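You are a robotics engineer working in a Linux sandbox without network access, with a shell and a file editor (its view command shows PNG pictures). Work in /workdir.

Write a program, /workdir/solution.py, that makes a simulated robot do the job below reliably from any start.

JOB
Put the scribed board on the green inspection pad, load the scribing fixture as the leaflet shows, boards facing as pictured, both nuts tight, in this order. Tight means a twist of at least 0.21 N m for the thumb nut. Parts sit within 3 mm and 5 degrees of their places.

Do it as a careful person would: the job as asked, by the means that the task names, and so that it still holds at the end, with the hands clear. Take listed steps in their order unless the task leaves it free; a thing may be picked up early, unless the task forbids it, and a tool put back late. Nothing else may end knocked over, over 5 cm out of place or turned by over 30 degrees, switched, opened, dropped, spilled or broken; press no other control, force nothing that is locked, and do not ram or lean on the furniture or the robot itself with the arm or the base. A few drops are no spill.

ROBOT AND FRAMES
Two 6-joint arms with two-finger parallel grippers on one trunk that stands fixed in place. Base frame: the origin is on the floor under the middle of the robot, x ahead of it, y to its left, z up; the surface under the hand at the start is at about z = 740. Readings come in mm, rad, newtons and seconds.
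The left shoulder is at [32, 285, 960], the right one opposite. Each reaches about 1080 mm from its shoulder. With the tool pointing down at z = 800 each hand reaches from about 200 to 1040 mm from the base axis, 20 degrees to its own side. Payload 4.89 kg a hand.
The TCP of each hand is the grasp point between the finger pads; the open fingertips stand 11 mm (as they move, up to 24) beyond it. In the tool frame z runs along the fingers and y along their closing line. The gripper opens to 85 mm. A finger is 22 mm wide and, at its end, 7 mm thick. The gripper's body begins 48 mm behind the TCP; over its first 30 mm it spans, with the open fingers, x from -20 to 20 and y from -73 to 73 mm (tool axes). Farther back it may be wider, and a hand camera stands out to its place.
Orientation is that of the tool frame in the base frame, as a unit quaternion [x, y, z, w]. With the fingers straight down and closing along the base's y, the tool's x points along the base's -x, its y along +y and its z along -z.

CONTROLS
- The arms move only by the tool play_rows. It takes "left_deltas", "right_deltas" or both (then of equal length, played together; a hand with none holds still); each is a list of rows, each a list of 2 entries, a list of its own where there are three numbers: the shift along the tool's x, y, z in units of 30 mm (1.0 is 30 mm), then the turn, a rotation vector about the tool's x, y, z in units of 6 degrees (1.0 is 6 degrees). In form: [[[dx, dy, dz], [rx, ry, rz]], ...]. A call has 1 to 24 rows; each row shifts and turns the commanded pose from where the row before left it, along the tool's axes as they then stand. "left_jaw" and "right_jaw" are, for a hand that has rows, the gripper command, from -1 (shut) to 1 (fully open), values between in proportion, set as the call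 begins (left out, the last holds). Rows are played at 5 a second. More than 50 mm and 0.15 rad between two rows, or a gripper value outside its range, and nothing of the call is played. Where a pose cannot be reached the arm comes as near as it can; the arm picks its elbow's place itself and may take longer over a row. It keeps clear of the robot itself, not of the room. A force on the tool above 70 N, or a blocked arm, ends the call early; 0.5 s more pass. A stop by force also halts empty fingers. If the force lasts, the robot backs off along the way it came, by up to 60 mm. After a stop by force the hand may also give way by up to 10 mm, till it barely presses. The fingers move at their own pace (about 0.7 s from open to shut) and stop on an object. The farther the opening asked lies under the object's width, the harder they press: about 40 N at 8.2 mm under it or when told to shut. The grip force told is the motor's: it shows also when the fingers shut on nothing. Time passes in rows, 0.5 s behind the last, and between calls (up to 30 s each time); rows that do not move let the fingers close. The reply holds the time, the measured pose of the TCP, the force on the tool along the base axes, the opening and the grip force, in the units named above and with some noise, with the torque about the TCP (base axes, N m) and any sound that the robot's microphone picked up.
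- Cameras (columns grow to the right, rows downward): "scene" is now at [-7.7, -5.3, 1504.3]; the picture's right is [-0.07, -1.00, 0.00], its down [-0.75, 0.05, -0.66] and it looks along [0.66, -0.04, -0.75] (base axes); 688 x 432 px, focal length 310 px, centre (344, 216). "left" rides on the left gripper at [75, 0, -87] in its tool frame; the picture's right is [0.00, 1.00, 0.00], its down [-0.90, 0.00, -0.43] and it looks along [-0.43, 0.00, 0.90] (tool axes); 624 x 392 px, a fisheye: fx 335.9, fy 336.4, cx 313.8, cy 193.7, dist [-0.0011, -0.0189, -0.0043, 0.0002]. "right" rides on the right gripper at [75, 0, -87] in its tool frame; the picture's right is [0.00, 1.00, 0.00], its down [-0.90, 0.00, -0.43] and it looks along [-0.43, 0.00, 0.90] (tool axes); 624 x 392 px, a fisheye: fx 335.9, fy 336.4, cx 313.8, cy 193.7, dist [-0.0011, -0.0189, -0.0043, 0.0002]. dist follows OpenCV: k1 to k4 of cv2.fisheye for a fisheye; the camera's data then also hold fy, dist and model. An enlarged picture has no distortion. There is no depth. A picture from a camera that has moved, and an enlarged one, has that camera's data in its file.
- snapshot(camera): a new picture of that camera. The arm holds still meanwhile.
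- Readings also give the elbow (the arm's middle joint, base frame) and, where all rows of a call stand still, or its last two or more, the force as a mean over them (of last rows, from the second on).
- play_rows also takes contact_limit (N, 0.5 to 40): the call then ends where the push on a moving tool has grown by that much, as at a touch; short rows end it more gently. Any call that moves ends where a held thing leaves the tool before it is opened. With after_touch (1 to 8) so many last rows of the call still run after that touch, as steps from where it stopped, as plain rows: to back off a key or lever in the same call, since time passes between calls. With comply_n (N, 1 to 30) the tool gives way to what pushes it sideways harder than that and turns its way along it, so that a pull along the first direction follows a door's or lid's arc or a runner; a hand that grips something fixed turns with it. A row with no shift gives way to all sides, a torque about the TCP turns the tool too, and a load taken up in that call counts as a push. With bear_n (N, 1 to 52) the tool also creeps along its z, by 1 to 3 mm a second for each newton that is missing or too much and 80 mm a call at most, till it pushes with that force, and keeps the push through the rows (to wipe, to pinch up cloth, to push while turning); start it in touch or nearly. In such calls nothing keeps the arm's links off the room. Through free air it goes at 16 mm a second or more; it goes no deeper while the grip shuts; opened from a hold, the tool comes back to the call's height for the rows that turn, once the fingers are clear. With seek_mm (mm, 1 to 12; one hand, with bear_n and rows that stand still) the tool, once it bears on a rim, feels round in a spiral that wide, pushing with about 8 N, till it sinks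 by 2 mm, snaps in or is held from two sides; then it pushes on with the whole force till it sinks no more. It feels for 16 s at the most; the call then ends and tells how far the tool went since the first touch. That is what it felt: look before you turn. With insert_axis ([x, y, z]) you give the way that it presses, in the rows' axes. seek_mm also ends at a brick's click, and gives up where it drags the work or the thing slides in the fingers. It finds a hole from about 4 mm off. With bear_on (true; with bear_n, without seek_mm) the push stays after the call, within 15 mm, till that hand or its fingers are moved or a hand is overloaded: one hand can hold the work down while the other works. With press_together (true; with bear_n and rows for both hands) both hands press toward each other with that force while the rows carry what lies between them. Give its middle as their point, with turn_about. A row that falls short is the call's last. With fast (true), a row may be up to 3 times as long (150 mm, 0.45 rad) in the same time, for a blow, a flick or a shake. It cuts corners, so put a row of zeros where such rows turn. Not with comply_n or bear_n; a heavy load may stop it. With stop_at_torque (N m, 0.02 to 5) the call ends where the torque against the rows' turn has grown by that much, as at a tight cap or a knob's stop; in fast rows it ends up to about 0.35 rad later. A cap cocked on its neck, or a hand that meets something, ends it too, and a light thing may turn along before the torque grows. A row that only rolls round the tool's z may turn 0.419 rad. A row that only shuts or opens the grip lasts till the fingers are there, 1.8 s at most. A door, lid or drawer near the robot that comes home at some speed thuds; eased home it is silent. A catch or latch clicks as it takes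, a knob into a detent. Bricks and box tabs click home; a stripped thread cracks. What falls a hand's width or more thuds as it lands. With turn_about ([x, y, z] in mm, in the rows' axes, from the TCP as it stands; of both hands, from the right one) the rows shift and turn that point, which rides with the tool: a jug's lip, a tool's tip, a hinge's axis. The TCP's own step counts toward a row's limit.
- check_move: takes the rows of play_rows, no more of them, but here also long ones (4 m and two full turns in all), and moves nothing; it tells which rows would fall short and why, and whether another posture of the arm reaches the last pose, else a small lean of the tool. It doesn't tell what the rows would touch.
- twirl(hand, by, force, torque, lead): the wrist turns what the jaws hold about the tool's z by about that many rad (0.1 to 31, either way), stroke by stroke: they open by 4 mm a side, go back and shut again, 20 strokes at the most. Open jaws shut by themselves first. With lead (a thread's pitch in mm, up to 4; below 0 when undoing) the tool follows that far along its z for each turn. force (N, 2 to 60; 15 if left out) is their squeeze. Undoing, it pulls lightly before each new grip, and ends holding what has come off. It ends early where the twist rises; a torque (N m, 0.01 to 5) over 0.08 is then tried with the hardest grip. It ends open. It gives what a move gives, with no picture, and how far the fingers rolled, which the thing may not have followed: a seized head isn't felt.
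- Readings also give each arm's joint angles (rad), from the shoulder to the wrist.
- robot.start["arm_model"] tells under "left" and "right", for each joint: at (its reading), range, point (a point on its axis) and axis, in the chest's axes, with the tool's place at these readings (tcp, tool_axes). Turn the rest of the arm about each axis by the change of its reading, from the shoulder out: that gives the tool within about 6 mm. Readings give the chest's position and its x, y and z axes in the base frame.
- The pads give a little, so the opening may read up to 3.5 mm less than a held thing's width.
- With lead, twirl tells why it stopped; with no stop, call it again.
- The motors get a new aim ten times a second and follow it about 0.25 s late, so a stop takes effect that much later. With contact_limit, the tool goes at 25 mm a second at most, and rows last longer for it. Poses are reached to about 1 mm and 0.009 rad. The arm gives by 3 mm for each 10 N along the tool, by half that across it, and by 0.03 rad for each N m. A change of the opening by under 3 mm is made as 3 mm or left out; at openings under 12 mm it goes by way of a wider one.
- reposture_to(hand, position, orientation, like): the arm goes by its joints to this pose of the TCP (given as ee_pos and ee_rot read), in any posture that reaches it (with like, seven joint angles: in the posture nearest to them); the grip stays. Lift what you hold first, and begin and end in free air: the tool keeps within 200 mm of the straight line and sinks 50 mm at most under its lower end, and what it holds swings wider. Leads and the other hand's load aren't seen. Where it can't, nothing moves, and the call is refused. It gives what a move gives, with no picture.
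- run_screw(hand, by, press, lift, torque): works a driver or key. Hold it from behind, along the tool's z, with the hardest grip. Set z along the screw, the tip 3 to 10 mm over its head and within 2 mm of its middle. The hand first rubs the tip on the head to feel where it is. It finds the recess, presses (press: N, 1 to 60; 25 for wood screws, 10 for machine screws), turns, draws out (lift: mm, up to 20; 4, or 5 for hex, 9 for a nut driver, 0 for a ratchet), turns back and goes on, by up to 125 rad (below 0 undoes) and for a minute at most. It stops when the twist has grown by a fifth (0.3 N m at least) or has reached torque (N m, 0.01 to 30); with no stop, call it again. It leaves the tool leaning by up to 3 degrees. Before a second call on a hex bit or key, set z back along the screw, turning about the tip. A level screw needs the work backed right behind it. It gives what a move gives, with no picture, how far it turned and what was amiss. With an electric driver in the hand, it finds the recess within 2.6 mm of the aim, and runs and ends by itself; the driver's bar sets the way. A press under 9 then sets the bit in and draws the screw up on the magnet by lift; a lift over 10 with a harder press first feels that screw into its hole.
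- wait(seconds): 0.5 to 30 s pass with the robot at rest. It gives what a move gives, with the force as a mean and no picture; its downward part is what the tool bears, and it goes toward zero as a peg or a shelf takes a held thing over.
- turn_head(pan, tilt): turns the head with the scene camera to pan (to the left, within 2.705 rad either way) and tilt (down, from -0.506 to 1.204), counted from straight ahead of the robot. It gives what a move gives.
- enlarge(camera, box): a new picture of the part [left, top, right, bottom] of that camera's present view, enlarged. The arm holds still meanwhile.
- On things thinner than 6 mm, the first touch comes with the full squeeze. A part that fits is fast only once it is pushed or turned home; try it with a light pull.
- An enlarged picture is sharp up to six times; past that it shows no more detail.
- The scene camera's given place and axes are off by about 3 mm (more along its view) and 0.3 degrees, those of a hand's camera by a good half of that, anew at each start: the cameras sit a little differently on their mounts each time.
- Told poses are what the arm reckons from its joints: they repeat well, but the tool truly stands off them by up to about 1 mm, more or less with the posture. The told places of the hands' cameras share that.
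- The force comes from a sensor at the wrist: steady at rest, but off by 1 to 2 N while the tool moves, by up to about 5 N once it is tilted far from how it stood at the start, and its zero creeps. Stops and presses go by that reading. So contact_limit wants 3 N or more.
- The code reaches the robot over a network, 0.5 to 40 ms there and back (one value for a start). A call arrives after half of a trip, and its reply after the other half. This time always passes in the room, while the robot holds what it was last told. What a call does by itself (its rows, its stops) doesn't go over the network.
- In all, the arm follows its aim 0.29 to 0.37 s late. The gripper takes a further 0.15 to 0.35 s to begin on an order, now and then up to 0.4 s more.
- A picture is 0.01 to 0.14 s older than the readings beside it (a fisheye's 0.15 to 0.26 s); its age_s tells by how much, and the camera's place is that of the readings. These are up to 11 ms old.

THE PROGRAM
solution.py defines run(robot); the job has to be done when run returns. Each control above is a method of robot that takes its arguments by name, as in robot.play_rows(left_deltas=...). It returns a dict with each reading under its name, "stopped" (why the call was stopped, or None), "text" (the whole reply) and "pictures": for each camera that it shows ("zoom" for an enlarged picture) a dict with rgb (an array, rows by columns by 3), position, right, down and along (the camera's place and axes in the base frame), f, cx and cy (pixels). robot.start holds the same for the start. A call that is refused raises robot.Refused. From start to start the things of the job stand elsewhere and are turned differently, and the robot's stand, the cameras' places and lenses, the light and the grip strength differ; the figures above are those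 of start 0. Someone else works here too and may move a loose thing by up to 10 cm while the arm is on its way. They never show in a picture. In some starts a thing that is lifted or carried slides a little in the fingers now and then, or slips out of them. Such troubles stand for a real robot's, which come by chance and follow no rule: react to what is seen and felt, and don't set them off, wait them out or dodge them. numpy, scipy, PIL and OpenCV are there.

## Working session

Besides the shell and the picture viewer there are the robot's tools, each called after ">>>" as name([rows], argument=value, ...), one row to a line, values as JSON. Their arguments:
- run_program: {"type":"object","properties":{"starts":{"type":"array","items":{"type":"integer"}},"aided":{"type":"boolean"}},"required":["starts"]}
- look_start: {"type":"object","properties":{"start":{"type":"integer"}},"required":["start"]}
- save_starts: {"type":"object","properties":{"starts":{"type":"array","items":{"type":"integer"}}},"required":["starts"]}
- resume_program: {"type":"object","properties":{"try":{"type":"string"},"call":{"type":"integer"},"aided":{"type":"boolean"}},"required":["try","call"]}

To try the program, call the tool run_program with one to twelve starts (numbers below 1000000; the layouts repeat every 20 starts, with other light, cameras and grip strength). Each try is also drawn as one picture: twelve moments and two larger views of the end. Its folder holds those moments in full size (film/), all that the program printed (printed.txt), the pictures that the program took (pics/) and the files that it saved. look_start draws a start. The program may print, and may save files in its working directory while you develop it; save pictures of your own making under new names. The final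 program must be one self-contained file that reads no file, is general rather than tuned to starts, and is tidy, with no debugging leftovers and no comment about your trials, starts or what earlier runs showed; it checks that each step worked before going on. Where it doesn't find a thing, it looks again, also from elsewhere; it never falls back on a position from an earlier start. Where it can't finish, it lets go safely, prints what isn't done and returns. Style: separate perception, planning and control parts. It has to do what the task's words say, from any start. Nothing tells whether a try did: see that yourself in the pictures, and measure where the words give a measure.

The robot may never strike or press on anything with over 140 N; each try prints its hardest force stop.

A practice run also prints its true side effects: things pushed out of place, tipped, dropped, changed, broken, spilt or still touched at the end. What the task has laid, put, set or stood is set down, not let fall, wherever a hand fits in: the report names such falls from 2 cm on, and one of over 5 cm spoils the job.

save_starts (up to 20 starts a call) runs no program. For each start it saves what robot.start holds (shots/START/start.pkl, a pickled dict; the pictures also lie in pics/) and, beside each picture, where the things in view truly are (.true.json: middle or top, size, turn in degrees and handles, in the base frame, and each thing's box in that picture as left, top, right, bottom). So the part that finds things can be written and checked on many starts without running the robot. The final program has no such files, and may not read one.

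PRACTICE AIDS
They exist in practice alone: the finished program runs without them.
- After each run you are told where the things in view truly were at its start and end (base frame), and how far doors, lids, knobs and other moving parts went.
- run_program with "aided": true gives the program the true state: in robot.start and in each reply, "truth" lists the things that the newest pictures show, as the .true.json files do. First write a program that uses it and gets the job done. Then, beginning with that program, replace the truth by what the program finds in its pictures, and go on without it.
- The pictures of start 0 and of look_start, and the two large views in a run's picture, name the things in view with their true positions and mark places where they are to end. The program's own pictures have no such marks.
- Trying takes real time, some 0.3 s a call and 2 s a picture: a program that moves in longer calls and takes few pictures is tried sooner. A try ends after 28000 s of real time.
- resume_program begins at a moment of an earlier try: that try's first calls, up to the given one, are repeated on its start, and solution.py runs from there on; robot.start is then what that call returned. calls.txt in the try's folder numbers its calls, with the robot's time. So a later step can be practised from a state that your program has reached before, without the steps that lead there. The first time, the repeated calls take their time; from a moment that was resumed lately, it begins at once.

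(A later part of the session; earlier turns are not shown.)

```bash
cd /workdir && cat src/20_perception.py
```

```text
# =============================================================================
# Perception: pictures in, poses out
# =============================================================================

TABLE_COLOUR = np.array([124.0, 129.0, 139.0])
HUES = {"copper": (5, 30, 0.38), "brass": (31, 66, 0.45), "green": (95, 165, 0.28),
        "blue": (200, 240, 0.36)}

Match = namedtuple("Match", "score pose")
Fit = namedtuple("Fit", "pose support visible")
Edges = namedtuple("Edges", "points along outward channel sign")


def camera_pose(picture):
    frame = pose(picture["position"])
    frame[:3, :3] = np.column_stack([picture["right"], picture["down"], picture["along"]])
    return frame


def to_pixels(lens, local):
    """Pixels of points given in a camera's frame, through its own lens."""
    x, y, z = np.moveaxis(local, -1, 0)
    if lens.get("model") == "fisheye":
        radius = np.maximum(np.hypot(x, y), 1e-9)
        angle = np.arctan2(radius, z)
        scale = angle * np.polyval([*lens["dist"][::-1], 1.0], angle ** 2) / radius
    else:
        scale = 1.0 / np.maximum(z, 1e-3)
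    return np.stack([lens["cx"] + lens["f"] * x * scale,
                     lens["cy"] + lens.get("fy", lens["f"]) * y * scale], -1)


def sample(image, pixels, outside=None):
    """Image values at the pixels; beyond the image, the given value or the nearest."""
    if not pixels.size:
        return np.zeros(pixels.shape[:-1])
    pixels = pixels.astype(np.float32)
    return cv2.remap(image, pixels[..., 0], pixels[..., 1], cv2.INTER_LINEAR, borderValue=outside or 0,
                     borderMode=cv2.BORDER_REPLICATE if outside is None else cv2.BORDER_CONSTANT)


def white_balance(picture):
    """Channel gains that give the table top its known colour."""
    grid = np.mgrid[330:760:6, -520:520:6]
    table = np.stack([grid[0], grid[1], np.full(grid[0].shape, TABLE_Z)], -1)
    pixels = to_pixels(picture, apply(inverse(camera_pose(picture)), table))
    colours = sample(picture["rgb"], pixels, 0).reshape(-1, 3).astype(float)
    colours = colours[(colours.min(1) > 55) & (colours.min(1) > 0.72 * colours.max(1))]
    return TABLE_COLOUR / np.median(colours, axis=0)


class View:
    """A white-balanced picture with the pose of its camera."""

    def __init__(self, picture, gains, mount=np.eye(4), tool=None, opening=None):
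        self.lens = picture
        self.told = camera_pose(picture)
        self.pose = self.told @ mount
        self.tool, self.opening = tool, opening
        self.rgb = cv2.GaussianBlur((picture["rgb"] * gains).astype(np.float32), (0, 0), 0.8)
        self._channels = {}

    @property
    def eye(self):
        return self.pose[:3, 3]

    def project(self, points):
        return to_pixels(self.lens, apply(inverse(self.pose), points))

    def scale(self, point):
        """Pixels per mm at a point."""
        return self.lens["f"] / max(apply(inverse(self.pose), point)[2], 1.0)

    def at_height(self, point, z):
        """The point of height z on the same line of sight."""
        ray = point - self.eye
        return self.eye + ray * (z - self.eye[2]) / ray[2]

    def sees(self, points):
        """Which points are in the picture and not behind the hand's own gripper."""
        pixels = self.project(points)
        height, width = self.rgb.shape[:2]
        seen = np.all((pixels > 4) & (pixels < (width - 5, height - 5)), axis=-1)
        if self.tool is not None:
            eye = apply(inverse(self.tool), self.eye)
            rays = apply(inverse(self.tool), points) - eye + 1e-9
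            for low, high in np.array(BODY_BOXES + finger_boxes(self.opening)):
                first, second = (low - (1.5, 0.5, 1.5) - eye) / rays, (high + (1.5, 0.5, 1.5) - eye) / rays
                enter = np.minimum(first, second).max(-1)
                seen &= ~((enter < np.maximum(first, second).min(-1)) & (enter < 1))
        return seen

    def channel(self, name):
        if name not in self._channels:
            self._channels[name] = self._make_channel(name).astype(np.float32)
        return self._channels[name]

    def _make_channel(self, name):
        red, green, blue = np.moveaxis(self.rgb, -1, 0)
        if name in HUES:
            low, high, least = HUES[name]
            hue, saturation, value = np.moveaxis(cv2.cvtColor(self.rgb, cv2.COLOR_RGB2HSV), -1, 0)
            return (hue > low) & (hue < high) & (saturation > least) & (value > 40)
        if name == "gleam":
            scale = self.scale(self.at_height(self.eye + self.pose[:3, 2], TABLE_Z))
            wide, narrow = (cv2.getStructuringElement(cv2.MORPH_ELLIPSE, (int(mm * scale) | 1,) * 2) for mm in (11, 6))
            return (np.minimum(cv2.morphologyEx(self.channel("grey"), cv2.MORPH_TOPHAT, wide) / 50, 1) *
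                    (1 - cv2.dilate(self.channel("copper"), narrow)))
        return {"grey": lambda: (red + green + blue) / 3, "white": lambda: blue,
                "yellowness": lambda: (red + green) / 2 - blue, "blueness": lambda: blue - red,
                "greenness": lambda: green - (red + blue) / 2,
                "dark": lambda: np.clip((120 - self.channel("grey")) / 40, 0, 1)}[name]()

    def gradient(self, name, blur):
        """A channel's smoothed gradient, evened out so that faint edges count nearly as strong ones do."""
        if (name, blur) not in self._channels:
            slopes = blur * np.dstack(np.gradient(cv2.GaussianBlur(self.channel(name), (0, 0), blur))[::-1])
            size = np.linalg.norm(slopes, axis=-1, keepdims=True)
            self._channels[name, blur] = (slopes / (size + (4 if name == "grey" else 12))).astype(np.float32)
        return self._channels[name, blur]

    def rectify(self, name, frame, half, step):
        """A channel on the x-y plane of a frame; rows run along x, columns along y."""
        counts = np.round(np.array(half) / step).astype(int)
        grid = np.mgrid[-counts[0]:counts[0] + 1, -counts[1]:counts[1] + 1] * step
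        points = np.stack([grid[0], grid[1], np.zeros(grid[0].shape)], -1)
        image = self.channel(name)
        blur = 0.4 * step * self.scale(frame[:3, 3])
        if blur > 1:
            image = cv2.GaussianBlur(image, (0, 0), blur)
        outside = TABLE_COLOUR.mean() if name == "grey" else 0.0
        return sample(image, self.project(apply(frame, points)), outside), points


# ---- Finding things: patterns matched in rectified pictures ------------------

Pattern = namedtuple("Pattern", "channel radius step yaws least regions")


def in_rectangles(x, y, rectangles, margin=0.0):
    return np.any([(abs(x - cx) < hx + margin) & (abs(y - cy) < hy + margin)
                   for cx, cy, hx, hy in rectangles], axis=0)


def board_regions(copper):
    def regions(x, y):
        field = in_rectangles(x, y, copper)
        return field, in_rectangles(x, y, [(0, 0, *BOARD_HALF)], 1.0) & ~field
    return regions


def slab_regions(half, margin, holes=()):
    def regions(x, y):
        solid = in_rectangles(x, y, [(0, 0, *half)])
        if holes:
            solid &= ~in_rectangles(x, y, holes)
        return solid, in_rectangles(x, y, [(0, 0, *half)], margin) & ~solid
    return regions


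def fixture_regions(x, y):
    nests = in_rectangles(x, y, [(*nest, *NEST_HALF) for nest in NESTS])
    return in_rectangles(x, y, [(0, 0, *BASE_HALF)], -8.0) & ~nests, nests


def nut_regions(x, y):
    radius = np.hypot(x, y)
    return (radius > 5) & (radius < NUT_RADIUS), (radius > NUT_RADIUS + 6) & (radius < 24)


def pin_regions(x, y):
    return (abs(x) < 19) & (abs(y) < 2.5), (abs(x) < 19) & (abs(y) > 4.5) & (abs(y) < 7)


def head_regions(x, y):
    radius = np.hypot(x, y)
    return radius < 3.2, (radius > 5.2) & (radius < 8)


def degrees(start, stop, step):
    return np.radians(np.arange(start, stop, step))


FIXTURE_PATTERN = Pattern("dark", 160, 2.0, degrees(-45, 46, 3), 0.6, fixture_regions)
PAD_PATTERN = Pattern("green", 105, 2.0, degrees(-90, 90, 5), 0.5, slab_regions(PAD_HALF, 10))
MASK_PATTERN = Pattern("blue", 165, 2.0, degrees(-90, 90, 2), 0.55,
                       slab_regions(MASK_HALF, 10, MASK_WINDOWS))
HOLDER_PATTERN = Pattern("grey", 115, 1.5, degrees(0, 180, 2), 42, slab_regions(HOLDER_HALF, 10))
BOARD_PATTERN = Pattern("copper", 35, 1.0, degrees(0, 360, 4), 0.5, board_regions(BOARD_COPPER))
SCRIBED_PATTERN = Pattern("copper", 35, 1.0, degrees(-90, 90, 4), 0.5, board_regions(SCRIBED_COPPER))
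NUT_PATTERN = Pattern("brass", 25, 1.0, [0.0], 0.6, nut_regions)
PIN_PATTERN = Pattern("gleam", 21, 0.75, degrees(0, 180, 5), 0.5, pin_regions)
HEAD_PATTERN = Pattern("gleam", 8, 0.5, [0.0], 0.4, head_regions)


def match(view, pattern, centre, half, apart):
    """Places on a level plane where the pattern fits, best first.

    The score is the channel's mean inside the pattern less its mean around it.
    """
    frame = pose(centre)
    image, points = view.rectify(pattern.channel, frame, np.add(half, (pattern.radius,) * 2),
                                 pattern.step)
    count = int(round(pattern.radius / pattern.step))
    u, v = np.mgrid[-count:count + 1, -count:count + 1] * pattern.step
    points = points[count:-count, count:-count]
    scores, yaws = np.full(points.shape[:2], -np.inf), np.zeros(points.shape[:2])
    for yaw in pattern.yaws:
        c, s = np.cos(yaw), np.sin(yaw)
        inside, around = pattern.regions(c * u + s * v, c * v - s * u)
        weights = (inside / inside.sum() - around / around.sum()).astype(np.float32)
        score = cv2.matchTemplate(image, weights, cv2.TM_CCORR)
        yaws[score > scores] = yaw
        scores = np.maximum(scores, score)
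    found = []
    while scores.max() > pattern.least:
        best = np.unravel_index(scores.argmax(), scores.shape)
        near = np.linalg.norm(points - points[best], axis=-1)
        top = (near < 4 * pattern.step) & (scores > 0.98 * scores[best])
        found.append(Match(scores[best], pose(apply(frame, points[top].mean(0)), yaws[best])))
        scores[near < apart] = -np.inf
    return found


def shown_on_leaflet(view, point, fixture):
    """Whether the line of sight to a point passes where the leaflet may stand."""
    eye, target = apply(inverse(fixture), [view.eye, point]) + (0, 0, NEST_HEIGHT)
    before, behind = (p[0] - LEAFLET_FOOT - LEAFLET_SLOPE * p[2] for p in (eye, target))
    if before >= 0 or behind <= 0:
        return False
    crossing = eye + (target - eye) * before / (before - behind)
    return LEAFLET_SPAN[0] < crossing[1] < LEAFLET_SPAN[1] and crossing[2] < LEAFLET_HEIGHT


# ---- Measuring things: outlines fitted to the edges in pictures --------------

def line_edges(start, end, outward, channel, sign, spacing):
    """Edge points on a line; with sign 1 the channel falls outward, with 0 either way."""
    start, end = np.array(start, float), np.array(end, float)
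    length = np.linalg.norm(end - start)
    shares = np.linspace(1.2 / length, 1 - 1.2 / length, max(2, int(length / spacing)))[:, None]
    ones = np.ones_like(shares)
    return Edges(start + shares * (end - start), ones * (end - start) / length,
                 ones * np.array(outward, float), channel, sign)


def rectangle_edges(rectangle, channel, sign, spacing):
    x, y, hx, hy = rectangle
    return ([line_edges((x + i * hx, y - hy, 0), (x + i * hx, y + hy, 0), (i, 0, 0), channel, sign, spacing)
             for i in (-1, 1)] +
            [line_edges((x - hx, y + j * hy, 0), (x + hx, y + j * hy, 0), (0, j, 0), channel, sign, spacing)
             for j in (-1, 1)])


def arc_edges(centre, radius, channel, sign, count, middle=0.0, half_span=np.pi):
    angles = middle + half_span * (2 * (np.arange(count) + 0.5) / count - 1)
    outward = np.stack([np.cos(angles), np.sin(angles), np.zeros(count)], -1)
    return Edges(np.add(centre, radius * outward), np.cross((0, 0, 1.0), outward), outward, channel, sign)


def cylinder_edges(eye, radius, top, bottom, channel, sign, spacing):
    """Outline of a cylinder about z as seen from an eye: upper end, lower end and sides."""
    facing = np.arctan2(eye[1], eye[0])
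    grazing = np.arccos(min(radius / max(np.hypot(eye[0], eye[1]), 1e-6), 1.0))
    edges = []
    for end, way in ((top, 1), (bottom, -1)):
        in_sight = way * (eye[2] - end) > 0
        middle, half_span = (facing + np.pi, np.pi - grazing) if in_sight else (facing, grazing)
        count = int(2 * half_span * radius / spacing) * int(in_sight or grazing > 1.0)
        arc = arc_edges((0, 0, end), radius, channel, sign, count, middle, half_span)
        edges.append(arc._replace(outward=arc.outward + (0, 0, way)))
    for angle in (facing - grazing, facing + grazing) * int(grazing > 1.0):
        side = np.array([np.cos(angle), np.sin(angle), 0.0])
        edges.append(line_edges(radius * side + (0, 0, top), radius * side + (0, 0, bottom),
                                side, channel, sign, spacing))
    return edges


def only(edges, keep):
    return edges._replace(points=edges.points[keep], along=edges.along[keep], outward=edges.outward[keep])


def board_outline(copper):
    edges = [e for field in copper for e in rectangle_edges(field, "white", -1, 2.0)]
    return lambda eye: edges


def holder_outline(eye):
    return rectangle_edges((0, 0, *HOLDER_HALF), "grey", 1, 3.0)


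def pad_outline(eye):
    return rectangle_edges((0, 0, *PAD_HALF), "greenness", 1, 3.0)


def mask_outline(eye):
    """Edges of the mask's top face that hide what lies below them, as seen from the eye."""
    edges = rectangle_edges((0, 0, *MASK_HALF), "blueness", 1, 4.0)
    edges += [e for window in MASK_WINDOWS for e in rectangle_edges(window, "blueness", -1, 3.0)]
    edges += [arc_edges((x, y, 0), radius, "blueness", -1, 16) for x, y, radius in MASK_HOLES]
    clean = []
    for e in edges:
        rays = eye - e.points
        behind_handle = e.points + rays * (HANDLE_HEIGHT / rays[:, 2:])
        hidden = np.any([in_rectangles(*(e.points + share * (behind_handle - e.points))[:, :2].T,
                                       [(0, 0, *HANDLE_HALF)], 1.5) for share in np.linspace(0, 1, 6)], axis=0)
        clean.append(only(e, (e.sign * np.sum(rays * e.outward, -1) < 0) & ~hidden))
    return clean


def clear_of(edges, eye, radius, top, bottom):
    """The edge points whose line of sight misses a cylinder about z."""
    kept = []
    for e in edges:
        rays = (eye - e.points) / np.linalg.norm(eye - e.points, axis=1, keepdims=True)
        x, y, z = (e.points + np.arange(-28.0, 28.0, 1.0)[:, None, None] * rays).T
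        kept.append(only(e, ~np.any((np.hypot(x, y) < radius) & (z < top) & (z > bottom), axis=1)))
    return kept


def nut_outline(eye):
    """The knurled rim and the boss under it, with the bore of the end that faces the eye."""
    rim, boss = (NUT_RADIUS, -0.4, -NUT_RIM), (BOSS_RADIUS, -NUT_RIM, -NUT_HEIGHT)
    edges = (clear_of(cylinder_edges(eye, *rim, "yellowness", 1, 1.2), eye, *boss) +
             clear_of(cylinder_edges(eye, *boss, "yellowness", 1, 1.2), eye, *rim))
< truncated lines 326-424 >
    return Fit(placed(change), float(support), np.mean([search[1].mean() for search in searches]))


def sweep(views, outline, middle, attitudes, places, cell):
    """Slide an outline over the pictures; for each attitude its best pose, the best of all first.

    middle is the point of the part that is tried round each of the places.
    """
    shifts = np.mgrid[-5:6, -5:6].reshape(2, -1).T * cell
    centres = places[:, None] + np.pad(shifts, ((0, 0), (0, 1)))
    moves = [view.project(centres) - view.project(places)[:, None] for view in views]
    results = []
    for attitude in attitudes:
        frame = attitude @ pose(-middle)
        scores, count = np.zeros(centres.shape[:2]), 0
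        for view, move in zip(views, moves):
            seen, points, _, normals, names, signs = outline_in_view(view, shifted(frame, places.mean(0)), outline)
            count += len(seen)
            every = slice(None, None, len(points) // 70 + 1)
            if len(points):
                pixels = view.project(apply(frame, points[every]) + places[:, None])[:, None] + move[:, :, None]
                blur = round(0.6 * cell * view.scale(places.mean(0)), 1)
                slopes = sample(view.gradient(names[0], blur), pixels.reshape(scores.size, -1, 2))
                falls = -np.einsum("ijk,jk->ij", slopes, normals[every].astype(np.float32))
                falls = np.where(signs[every] == 0, abs(falls), falls * signs[every])
                scores += falls.mean(1).reshape(scores.shape) * len(points)
        best = np.unravel_index(scores.argmax(), scores.shape)
        results.append(Match(scores[best] / count, shifted(frame, centres[best])))
    return sorted(results, key=lambda result: -result.score)


def locate_fixture(view, rough):
    """The fixture's pose as one close view shows it, or None."""
    pattern = FIXTURE_PATTERN._replace(step=1.0, yaws=yaw_of(rough) + degrees(-4, 5, 1), least=0.4)
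    return next((found.pose for found in match(view, pattern, rough[:3, 3], (30, 30), 100)), None)


def find_dots(view, fixture):
    """The nests' dark dots that this view shows: their indices and their pixels."""
    indices, pixels = [], []
    for index in np.flatnonzero(view.sees(apply(fixture, NEST_DOTS))):
        frame = fixture @ pose(NEST_DOTS[index])
        patch, points = view.rectify("grey", frame, (6.0, 6.0), 0.15)
        level = np.median(patch)
        darkest = np.unravel_index(cv2.GaussianBlur(patch, (0, 0), 5).argmin(), patch.shape)
        radius = np.linalg.norm(points - points[darkest], axis=-1)
        ring = patch[(radius > 2.2) & (radius < 3.0)]
        if (abs(points[darkest]).max() > 3.8 or patch[darkest] > 0.7 * level or
                ring.min() < 0.8 * level or level < 90):
            continue
        weights = np.clip(0.9 * ring.mean() - patch, 0, None) * (radius < 2.2)
        indices.append(index)
        pixels.append(view.project(apply(frame, np.tensordot(weights, points, 2) / weights.sum())))
    return np.array(indices, int), np.array(pixels).reshape(-1, 2)


def calibrate(sightings, fixture):
    """Camera mounting error and fixture pose from the dots in several views.

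    The fixture's height is taken as given, and the arm may be a little off in each view.
    Returns both and the typical miss in mm.
    """
    def unpack(values):
        return (pose(values[:3], turn=values[3:6]),
                fixture @ pose((values[6], values[7], 0), turn=values[8:11]))

    def misses(values):
        mount, frame = unpack(values)
        rows = []
        for (view, indices, pixels), error in zip(sightings, values[11:].reshape(-1, 6)):
            local = apply(inverse(view.told @ mount) @ frame @ pose(error[:3], turn=error[3:]), NEST_DOTS[indices])
            rows.append((to_pixels(view.lens, local) - pixels) / view.scale(frame[:3, 3]))
        return np.concatenate(rows).ravel()

    spread = np.array([2, 2, 3, 0.003, 0.003, 0.003, 20, 20, 0.002, 0.002, 0.2] +
                      [0.25, 0.25, 0.25, 0.001, 0.001, 0.001] * len(sightings))
    values = least_squares(lambda v: np.append(np.arcsinh(misses(v) / 0.1), v / spread), np.zeros(len(spread)),
                           x_scale=spread).x
    return (*unpack(values), float(np.median(abs(misses(values)))))


# ---- The kinds of things -----------------------------------------------------

def attitudes(most, step, yaws=(0,)):
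    """Turns that spread a part's z evenly within an angle of the vertical; all in degrees."""
    turns = [(0.0, 0.0, 0.0)]
    for tilt in degrees(step, most + 1, step):
        ways = np.linspace(0, 2 * np.pi, int(360 * np.sin(tilt) / step) + 1, endpoint=False)
        turns += [(tilt * np.cos(way), tilt * np.sin(way), 0.0) for way in ways]
    return [pose(turn=turn) @ pose(yaw=np.radians(yaw)) for turn in turns for yaw in yaws]


# size: half extents and height; heights: over the table, where its top is likely to be;
# support: the least share of its outline that has to show; twins: the turns about z that
# leave it the same; attitudes: how it may lie after a fall, from its pattern's pose.
Kind = namedtuple("Kind", "name pattern outline size heights support twins attitudes")

HALF_TURNS, ANY_TURN = (0.0, np.pi), tuple(degrees(0, 360, 5))
BOARD = Kind("copper board", BOARD_PATTERN, board_outline(BOARD_COPPER), (*BOARD_HALF, BOARD_THICKNESS),
             (FEED_HEIGHT + 1.6, 3.0, NEST_HEIGHT + 4.0, 11.0), 0.7, (0.0,),
             attitudes(48, 16, (-9, 0, 9, 171, 180, 189)))
SCRIBED = Kind("scribed board", SCRIBED_PATTERN, board_outline(SCRIBED_COPPER), BOARD.size,
               (NEST_HEIGHT + 1.6, 3.0, 15.0), 0.7, HALF_TURNS, attitudes(48, 16, (-9, 0, 9, 90)))
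PIN = Kind("locating pin", PIN_PATTERN, standing_pin_outline, (PIN_RADIUS, PIN_RADIUS, PIN_LENGTH),
           (10.0,), 0.5, ANY_TURN,
           [pose(yaw=yaw) @ pose(turn=(0, tilt, 0)) for yaw in degrees(-15, 16, 5) for tilt in degrees(45, 136, 15)])
MASK = Kind("window mask", MASK_PATTERN, mask_outline, (*MASK_HALF, MASK_HEIGHT),
            (MASK_HEIGHT, 20.0, 35.0), 0.75, HALF_TURNS, attitudes(28, 7, (-6, -3, 0, 3, 6)))
NUT = Kind("thumb nut", NUT_PATTERN, nut_outline, (NUT_RADIUS, NUT_RADIUS, NUT_HEIGHT),
           (NUT_HEIGHT + 3.0, NUT_HEIGHT + 14.0, 45.0), 0.5, ANY_TURN, attitudes(180, 18))
HOLDER = Kind("pin holder", HOLDER_PATTERN, holder_outline, (*HOLDER_HALF, HOLDER_HEIGHT),
              (HOLDER_HEIGHT,), 0.8, HALF_TURNS, [])
PAD = Kind("inspection pad", PAD_PATTERN, pad_outline, (*PAD_HALF, PAD_HEIGHT), (PAD_HEIGHT,), 0.5, HALF_TURNS, [])
KINDS = (BOARD, SCRIBED, PIN, MASK, NUT, HOLDER, PAD)

# How far a pose may be off before a fit: shifts along its axes, turns about them.
ON_TABLE = (3.0, 3.0, 0.5, 0.003, 0.003, 0.05)
NEARBY = (2.0, 2.0, 4.0, 0.03, 0.03, 0.05)
ANYHOW = (4.0, 4.0, 8.0, 0.2, 0.2, 0.1)
SLIDING = (0.5, 1.0, 5.0, 0.01, 0.01, 0.01)
ROLLING = (0.5, 2.0, 2.0, 0.05, 0.005, 0.001)

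# The support from which a fit needs no second thought, overrides an earlier one, or is worth a closer look.
SURE, CLEAR, DOUBTFUL = 0.85, 0.8, 0.4
# The tilts from which a part counts as askew, and a pin as lying.
ASKEW, LYING = 0.07, 0.3


def box_points(kind, frame, margin=7.0):
    """Corners of a box round a part."""
    half_x, half_y, height = kind.size
    return apply(frame, corners(half_x + margin, half_y + margin, (margin, -height - margin)))


def middle_of(kind, frame=np.eye(4)):
    return apply(frame, (0, 0, -kind.size[2] / 2))


def outline_of(kind, frame):
    return lying_pin_outline if kind is PIN and tilt_of(frame) > LYING else kind.outline


def steel_share(view, pin):
    """The share of a lying pin's face that is grey and the same all along it; none if it runs on past an end."""
    x, y, _ = apply(inverse(pin), view.eye)
    depths = np.append(np.arange(4, PIN_LENGTH - 3, 1.5), (-5, PIN_LENGTH + 5))
    angle, depth = np.meshgrid(np.arctan2(y, x) + np.linspace(-0.9, 0.9, 9), depths)
    points = apply(pin, np.stack([PIN_RADIUS * np.cos(angle), PIN_RADIUS * np.sin(angle), -depth], -1))
    colours = sample(view.rgb, view.project(points))
    grey = colours.mean(-1)
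    plain = (abs(grey / np.median(grey, axis=0) - 1) < 0.15) & (np.ptp(colours, axis=-1) < 0.2 * grey)
    return np.mean(plain[:-2] | ~view.sees(points[:-2])) * (plain[-2:].mean(1).max() < 0.8)


def fit_part(views, kind, start, freedom, reaches):
    return fit_outline(views, outline_of(kind, start), start, freedom, reaches)


def fit_pin(views, expected, freedom):
    """The two rims of a pin's head are easily taken for each other, so the fit starts from several places."""
    best, steps = Fit(expected, 0.0, 0.0), 1.3 * np.array([0, -1, 1, -3, 3, -5, 5, -7, 7])
    for shift in product(*[steps[abs(steps) < 1.9 * free] for free in freedom[:3]]):
        if best.support < 0.7:
            fit = fit_part(views, PIN, expected @ pose(shift), freedom, (3, 2, 1, 0.5))
            best = fit if fit.support > best.support + 0.03 else best
    return best


def measure(view, kind, expected, guided=False):
    """The pose of a part that should be near the expected one, or None.

    A pin shows too little to tell all of its pose: it either rests on something
    or, guided by the fingers or a bush, can only be off along its length.
    """
    if kind is PIN:
        fit = fit_pin([view], expected, SLIDING if guided else ROLLING if tilt_of(expected) > LYING else ON_TABLE)
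    else:
        fit = fit_part([view], kind, expected, NEARBY, (2, 1, 0.5))
        if fit.support < SURE or tilt_of(inverse(expected) @ fit.pose) > 0.03:
            wider = fit_part([view], kind, expected, ANYHOW, (6, 4, 2, 2, 1, 1, 0.5))
            fit = wider if wider.support > fit.support + 0.03 else fit
    return fit.pose if fit.support >= kind.support else None


def explain(views, view, kind, hint):
    """The best fit for a pattern found in one of the views: lying level if it does, else anyhow."""
    def starts():
        if kind is not PIN:
            for height in kind.heights:
                yield pose(view.at_height(hint[:3, 3], TABLE_Z + height), yaw_of(hint))
        cell = max(1.5, 0.035 * kind.size[1])
        places = np.array([view.at_height(hint[:3, 3], z) for z in np.arange(TABLE_Z + 2, TABLE_Z + 52, 2.5 * cell)])
        turns = [pose(yaw=yaw_of(hint)) @ turn for turn in kind.attitudes]
        outline = lying_pin_outline if kind is PIN else kind.outline
        for found in sweep(views, outline, middle_of(kind), turns, places, cell)[:8]:
            yield found.pose

    best = Fit(hint, 0.0, 0.0)
    for start in starts():
        fit = fit_part(views, kind, start, ANYHOW if kind.attitudes else ON_TABLE, (4, 3, 2, 1, 0.6))
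        if kind is PIN:
            steel = np.mean([steel_share(other, fit.pose) for other in views]) > 0.87
            fit = Fit(righted(fit.pose), min(1.35 * fit.support, 1.0) * steel, fit.visible)
        if TABLE_Z - 6 < middle_of(kind, fit.pose)[2] < TABLE_Z + 70:
            best = max(best, fit._replace(support=fit.support * min(fit.visible / 0.75, 1)), key=lambda f: f.support)
        if best.support > 0.92:
            break
    return best


def covers(view, kind, part, hint):
    """Whether a part accounts for a pattern found in a view."""
    middle = middle_of(kind, part)
    offset = apply(inverse(part), view.at_height(hint[:3, 3], middle[2])) - middle_of(kind)
    return np.all(abs(offset) < np.array(kind.size) * (1, 1, 0.5) + 5)


def on_bench(view, frame, fixture):
    """Whether something seen can be a real thing on this table."""
    x, y = frame[:2, 3] - fixture[:2, 3]
    return (TABLE_X[0] + 25 < x < TABLE_X[1] - 25 and TABLE_Y[0] + 25 < y < TABLE_Y[1] - 25 and
            not shown_on_leaflet(view, frame[:3, 3], fixture))


def is_decoy(view, kind, hint, fixture):
    """Whether a pattern is a picture on the leaflet, a brass bush or the steel of fence or studs."""
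    def on_fixture(height):
        return apply(inverse(fixture), view.at_height(hint[:3, 3], fixture[2, 3] + height))[:2]

    steel = [(np.mean(FENCE_X), 0, 14, BASE_HALF[1])] + [(*stud, 9, 9) for stud in STUDS]
    return (not on_bench(view, hint, fixture) or
            kind is NUT and in_rectangles(*on_fixture(BUSH_TOP), [(*bush, 8, 8) for bush in BUSHES]) or
            kind is PIN and in_rectangles(*on_fixture(STUD_TOP / 2), steel))


def recognise(views, kind, centre, half, fixture):
    """Fits, the best first, for whatever looks like a part of this kind round a place."""
    level, apart = (*centre[:2], TABLE_Z + kind.heights[0]), max(1.4 * min(kind.size[:2]), 12)
    lenient = kind.pattern._replace(least=kind.pattern.least / 2)
    hints = [(found, view) for view in views for found in match(view, lenient, level, (half, half), apart)[:12]]
    fits, doubts = [], 0
    for (_, hint), view in sorted(hints, key=lambda pair: -pair[0].score):
        if (doubts < 8 and view.sees(hint[:3, 3]) and not is_decoy(view, kind, hint, fixture) and
                not any(covers(view, kind, fit.pose, hint) for fit in fits)):
            fits.append(explain(views, view, kind, hint))
            doubts += fits[-1].support < kind.support
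    return sorted(fits, key=lambda fit: -fit.support)


def pin_heads(views, centre, half, fixture):
    """Poses at which two views agree on a small bright disc, as high as an upright pin's head."""
    level = (*centre[:2], TABLE_Z + PIN_LENGTH)
    sight_lines = [[np.array([view.at_height(found.pose[:3, 3], level[2] + rise) for rise in range(-3, 32)])
                    for found in match(view, HEAD_PATTERN, level, (half, half), 8)[:15]] for view in views[:2]]
    heads = []
    for first, second in product(*sight_lines):
        gaps = np.linalg.norm(first - second, axis=1)
        head = pose((first + second)[gaps.argmin()] / 2)
        if (gaps.min() < 1.2 and on_bench(views[0], head, fixture) and
                all(distance(head, fixture @ pose((*stud, 0))) > 8 for stud in STUDS)):
            heads.append(head)
    return heads


def standing_pins(views, guesses, holders=()):
    """Fits for pins that stand about where they are guessed to be, or in the holes of a holder."""
    holes = [pose(apply(holder, (side * along, 0, HOLDER_FLOOR + PIN_LENGTH - HOLDER_HEIGHT)))
             for holder in holders for side in (-1, 1) for along in HOLDER_HOLES]
    fits = ([fit_part(views, PIN, hole, (1, 1, 1, 0.02, 0.02, 0.001), (2, 1, 0.6)) for hole in holes] +
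            [fit_pin(views, levelled(guess), (2, 2, 3, 0.02, 0.02, 0.001))
             for guess in guesses if tilt_of(guess) < LYING])
    return [fit for fit in fits if fit.visible > 0.5]


def scan(views, kind, centre, half, fixture, guesses=()):
    """Fits, the best first, for parts of a kind round a place, however they stand or lie."""
    fits = recognise(views, kind, centre, half, fixture)
    if kind is PIN:
        fits += standing_pins(views, [*guesses, *pin_heads(views, centre, half, fixture)])
    return sorted(fits, key=lambda fit: -fit.support)
```

```bash
cd /workdir && cat src/10_geometry.py src/40_control.py
```

```text
"""Unload the scribed board and load the scribing fixture as its leaflet shows.

Order of work: scribed board to the green pad, six copper boards into the nests
(large copper field toward the fence), two locating pins into the bushes, the
window mask over pins and studs, two thumb nuts screwed tight.

Lengths are in mm and angles in rad. A pose is a 4 x 4 matrix. The frame of a
part lies in the middle of its top face, with z up.
"""
from collections import namedtuple
from functools import lru_cache
from itertools import product

import cv2
import numpy as np
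from scipy.optimize import least_squares
from scipy.spatial.transform import Rotation

# =============================================================================
# Geometry: poses and the dimensions of the things
# =============================================================================

# The table's height, and the field in which things are sought.
TABLE_Z, FIELD_X, FIELD_Y = 740.0, (330.0, 1020.0), (-590.0, 590.0)

# In the tool frame: the gripper's body and the hand's camera, as low and high corners.
BODY_BOXES = [((-20, -73, -78), (20, 73, -48)), ((-42, -73, -160), (42, 73, -78))]
CAMERA_BOX = ((20, -30, -130), (100, 30, -70))
FINGER_HALF_WIDTH = 11.0
# Balls that enclose fingers, body and camera, and the wrist's housings.
HAND_BALLS = ((0, 0, 15), (0, 55, -50), (0, -55, -50), (75, 0, -85), (0, 0, -140), (0, 0, -240))
HAND_RADII, WRIST_RADIUS = (35, 25, 25, 32, 60, 65), 65
POINT_DOWN = np.diag([-1.0, 1.0, -1.0, 1.0])

# The fixture's frame lies level with the nests' tops, x toward the fence.
NEST_HEIGHT = 24.0
BASE_HALF, BASE_TOP = (80.0, 138.0), -10.0
NESTS = [(x, y) for x in (36.0, -36.0) for y in (-64.0, 0.0, 64.0)]
NEST_HALF = (23.0, 11.0)
NEST_DOTS = np.array([(x + d, y, 0.0) for x, y in NESTS for d in (-14, 0, 14)])
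GUIDE_PINS = [(x + i * a, y + j * b) for x, y in NESTS for a, b in ((29, 13), (21, 21))
              for i in (-1, 1) for j in (-1, 1)]
GUIDE_TOP = 4.0
BUSHES, BUSH_RADIUS, BUSH_TOP = [(-52.0, 113.0), (52.0, -113.0)], 9.0, 2.0
STUDS, STUD_TOP, SPACER_RADIUS, SPACER_TOP = [(0.0, 113.0), (0.0, -113.0)], 22.0, 8.0, 5.0
FENCE_X, FENCE_TOP = (80.0, 92.0), 26.0

# From the fixture: the table's edges, and the walls behind and to the left of it.
TABLE_X, TABLE_Y, WALL_X, WALL_Y = (-465.0, 330.0), (-575.0, 610.0), 335.0, 615.0

# The leaflet leans back somewhere behind this line of the fixture's frame.
LEAFLET_FOOT, LEAFLET_SLOPE, LEAFLET_SPAN, LEAFLET_HEIGHT = 108.0, 0.5, (-225.0, 340.0), 270.0

BOARD_HALF, BOARD_THICKNESS = (27.0, 19.0), 1.6
BOARD_COPPER = [(13.0, 0.0, 11.0, 16.0)] + [(-14.0, y, 10.0, 3.5) for y in (-12.5, 0, 12.5)]
SCRIBED_COPPER = [(x, y, 6.0, 6.5) for x in (-18, 0, 18) for y in (-9.5, 9.5)]
FEED_HEIGHT, PAD_HEIGHT, PAD_HALF = 18.0, 2.0, (45.0, 75.0)

PIN_RADIUS, PIN_LENGTH, PIN_CHAMFER = 5.0, 44.0, 1.5
HOLDER_HALF, HOLDER_HEIGHT, HOLDER_FLOOR, HOLDER_HOLES = (95.0, 22.5), 16.0, 4.0, (27.0, 72.0)

MASK_HALF, MASK_HEIGHT, MASK_SEAT = (70.0, 130.0), 6.3, 8.3
MASK_WINDOWS = [(x, y, 17.0, 15.0) for x, y in NESTS]
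MASK_HOLES = [(x, y, 5.5) for x, y in BUSHES] + [(x, y, 4.25) for x, y in STUDS]
HANDLE_HALF, HANDLE_HEIGHT = (6.0, 32.0), 23.7

NUT_RADIUS, NUT_HEIGHT, NUT_RIM, NUT_BORE = 13.8, 14.6, 10.0, 3.25
BOSS_RADIUS, THREAD_PITCH = 7.0, 1.0


def pose(position=(0.0, 0.0, 0.0), yaw=0.0, turn=None):
    """Pose at a position, turned about z or by a rotation vector."""
    matrix = np.eye(4)
    matrix[:3, :3] = Rotation.from_rotvec([0, 0, yaw] if turn is None else turn).as_matrix()
    matrix[:3, 3] = position
    return matrix


def inverse(frame):
    return np.linalg.inv(frame)


def apply(frame, points):
    return np.asarray(points, float) @ frame[:3, :3].T + frame[:3, 3]


def shifted(frame, shift):
    """The pose moved along the base axes."""
    return pose(shift) @ frame


def raised(frame, height):
    return shifted(frame, (0, 0, height))


def turn_between(first, second):
    """Rotation vector, in base axes, from the first pose to the second."""
    return Rotation.from_matrix(second[:3, :3] @ first[:3, :3].T).as_rotvec()


def yaw_of(frame):
    """Turn about the vertical that is left when the tilt is taken out."""
    return float(np.arctan2(frame[1, 0] - frame[0, 1], frame[0, 0] + frame[1, 1]))


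def tilt_of(frame):
    return float(np.arccos(np.clip(frame[2, 2], -1, 1)))


def levelled(frame):
    return pose(frame[:3, 3], yaw_of(frame))


def righted(pin):
    """The same pin with its upper end as its top, and its y level."""
    if pin[2, 2] < 0:
        pin = pin @ pose((0, 0, -PIN_LENGTH), turn=(np.pi, 0, 0))
    return pin @ pose(yaw=np.arctan2(-pin[2, 1], -pin[2, 0]))


def distance(first, second):
    """Level distance between two poses."""
    return float(np.linalg.norm(first[:2, 3] - second[:2, 3]))


def wrap(angle):
    return (angle + np.pi) % (2 * np.pi) - np.pi


def corners(half_x, half_y, heights=(0.0,)):
    return np.array([(i * half_x, j * half_y, z) for i in (-1, 1) for j in (-1, 1) for z in heights])


def tip_reach(opening):
    """How far the fingertips stand beyond the TCP; they swing on 57 mm links."""
    return np.sqrt(57.15 ** 2 - (opening / 2 - 6.0) ** 2) - 33.0


def finger_boxes(opening):
    """Boxes in the tool frame that enclose the fingers, from their tips back."""
    tip, inner = tip_reach(opening), opening / 2
    boxes = []
    for half_width, thickness, start, end in ((11, 7.5, tip - 6, tip), (11, 11, tip - 12, tip - 5),
                                              (11, 14, tip - 40, tip - 11), (20, 34, -48, tip - 38)):
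        boxes.append(((-half_width, inner, start), (half_width, inner + thickness, end)))
        boxes.append(((-half_width, -inner - thickness, start), (half_width, -inner, end)))
    return boxes


# =============================================================================
# Control: cameras and hands
# =============================================================================

STILL = [[0.0, 0.0, 0.0], [0.0, 0.0, 0.0]]


class Trouble(Exception):
    """A step went wrong, and may be tried again."""


class Impasse(Exception):
    """The job cannot be finished."""


class Camera:
    """Takes enlarged pictures of places in the room."""

    def __init__(self, robot, name):
        self.robot, self.name = robot, name
        self.lens = robot.start["pictures"][name]
        self.gains = white_balance(self.lens)
        self.mount = np.eye(4)

    def view(self, told, points, tool=None, opening=None):
        """A view that covers the points as far as the camera, at its told pose, can."""
        size = np.array(self.lens["rgb"].shape[1::-1])
        pixels = to_pixels(self.lens, apply(inverse(told @ self.mount), points))
        low, high = np.clip(pixels.min(0), 0, size), np.clip(pixels.max(0), 0, size)
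        half = np.maximum((high - low) / 2, 45)
        middle = np.clip((low + high) / 2, half, size - half)
        box = [int(round(value)) for value in (*(middle - half), *(middle + half))]
        picture = self.robot.enlarge(camera=self.name, box=box)["pictures"]["zoom"]
        return View(picture, self.gains, self.mount, tool, opening)


class Hand:
    """One arm with its gripper and camera.

    aim is the pose last asked of it; load is what it holds.
    """

    def __init__(self, robot, side):
        self.robot, self.side = robot, side
        self._read(robot.start)
        self.aim = self.pose
        self.load = None
        self.arm = Arm(robot.start["arm_model"][side], np.array(robot.start["chest position"]))
        self.camera = Camera(robot, side)
        self._camera_in_tool = inverse(self.pose) @ camera_pose(self.camera.lens)

    def _read(self, reply):
        self.pose = pose(reply[f"{self.side}_ee_pos"],
                         turn=Rotation.from_quat(reply[f"{self.side}_ee_rot"]).as_rotvec())
        self.force = np.array(reply[f"{self.side}_wrist_force"])
        self.torque = np.array(reply[f"{self.side}_torque"])
        self.opening = reply[f"{self.side}_opening"]
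        self.grip_force = reply[f"{self.side}_grasp_force"]
        return reply["stopped"] or ("out of reach" if "out of reach" in reply["text"] else None)

    def _play(self, rows, **options):
        """Play rows in as many calls as it takes; returns why they stopped, if they did."""
        for first in range(0, len(rows), 24):
            stopped = self._read(self.robot.play_rows(**{f"{self.side}_deltas": rows[first:first + 24]}, **options))
            if stopped:
                self.aim = self.pose
                return stopped
        return None

    def _row_to(self, target):
        delta, self.aim = inverse(self.aim) @ target, target
        return [(delta[:3, 3] / 30.0).tolist(), (turn_between(np.eye(4), delta) / np.radians(6.0)).tolist()]

    def follow(self, waypoints, step=40.0, **options):
        """Go through the waypoints in straight lines; returns why it stopped, if it did."""
        rows = []
        for waypoint in waypoints:
            if np.allclose(waypoint, self.aim, atol=1e-4):
                continue
            for target in interpolate(self.aim, waypoint, self.arm, step, 0.14):
                rows.append(self._row_to(target))
        return self._play(rows + [STILL], **options)

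    def _miss(self):
        """How far the hand is off its aim; a turn counts as much as it moves the wrist."""
        return max(np.linalg.norm(self.pose[:3, 3] - self.aim[:3, 3]),
                   100 * np.linalg.norm(turn_between(self.pose, self.aim)))

    def move(self, waypoints, step=40.0):
        """Follow waypoints through free air."""
        stopped = self.follow(waypoints, step)
        if not stopped and self._miss() > 4:
            self.rest()
        if stopped or self._miss() > 7:
            self.aim = self.pose
            raise Trouble(f"the {self.side} hand did not arrive: {stopped or 'it is off its aim'}")

    def settle(self, target):
        """Move to a pose nearby, and correct till the readings agree with it."""
        self.move([target], 10.0)
        for _ in range(3):
            miss = np.abs(self.pose[:3, 3] - target[:3, 3])
            if np.all(miss < (0.56, 0.56, 1.5)) and np.abs(turn_between(self.pose, target)).max() < 0.006:
                break
            self.aim = self.pose
            self.move([target], 10.0)

    def feel(self, target, limit=4.0, step=1.5):
        """Move slowly toward a pose; returns whether something stopped the hand first."""
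        return bool(self.follow([target], step, contact_limit=limit))

    def press(self, force, **options):
        """Push on along the tool, giving way to the sides."""
        self._play([STILL] * 7, bear_n=force, **options)
        self.rest()
        self.aim = self.pose

    def grips(self, width):
        return abs(self.opening - width) < 3.5 and self.grip_force > 5

    def holds_load(self):
        return self.load is not None and self.grips(self.load.width)

    def jaws(self, opening):
        self._play([STILL], **{f"{self.side}_jaw": float(np.clip(opening / 42.5 - 1, -1, 1))})
        self.rest()

    def rest(self):
        self._read(self.robot.wait(seconds=0.5))

    def twirl(self, **options):
        """Turn what is between the jaws; returns why it stopped, if it did."""
        stopped = self._read(self.robot.twirl(hand=self.side, **options))
        self.aim = self.pose
        return stopped

    def wring(self, angle, enough):
        """Grip hard and turn by small steps, till the twist is enough; returns the greatest twist felt."""
        self.rest()
        opening, zero, greatest = self.opening, self.torque, 0.0
        self.jaws(0)
        for _ in range(int(angle / 0.07)):
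            if greatest >= enough or self._play([self._row_to(self.aim @ pose(yaw=0.07))]):
                break
            greatest = max(greatest, (zero - self.torque) @ self.pose[:3, 2])
        self.jaws(opening)
        return greatest

    def view(self, points):
        return self.camera.view(self.pose @ self._camera_in_tool, points, self.pose, self.opening)
```

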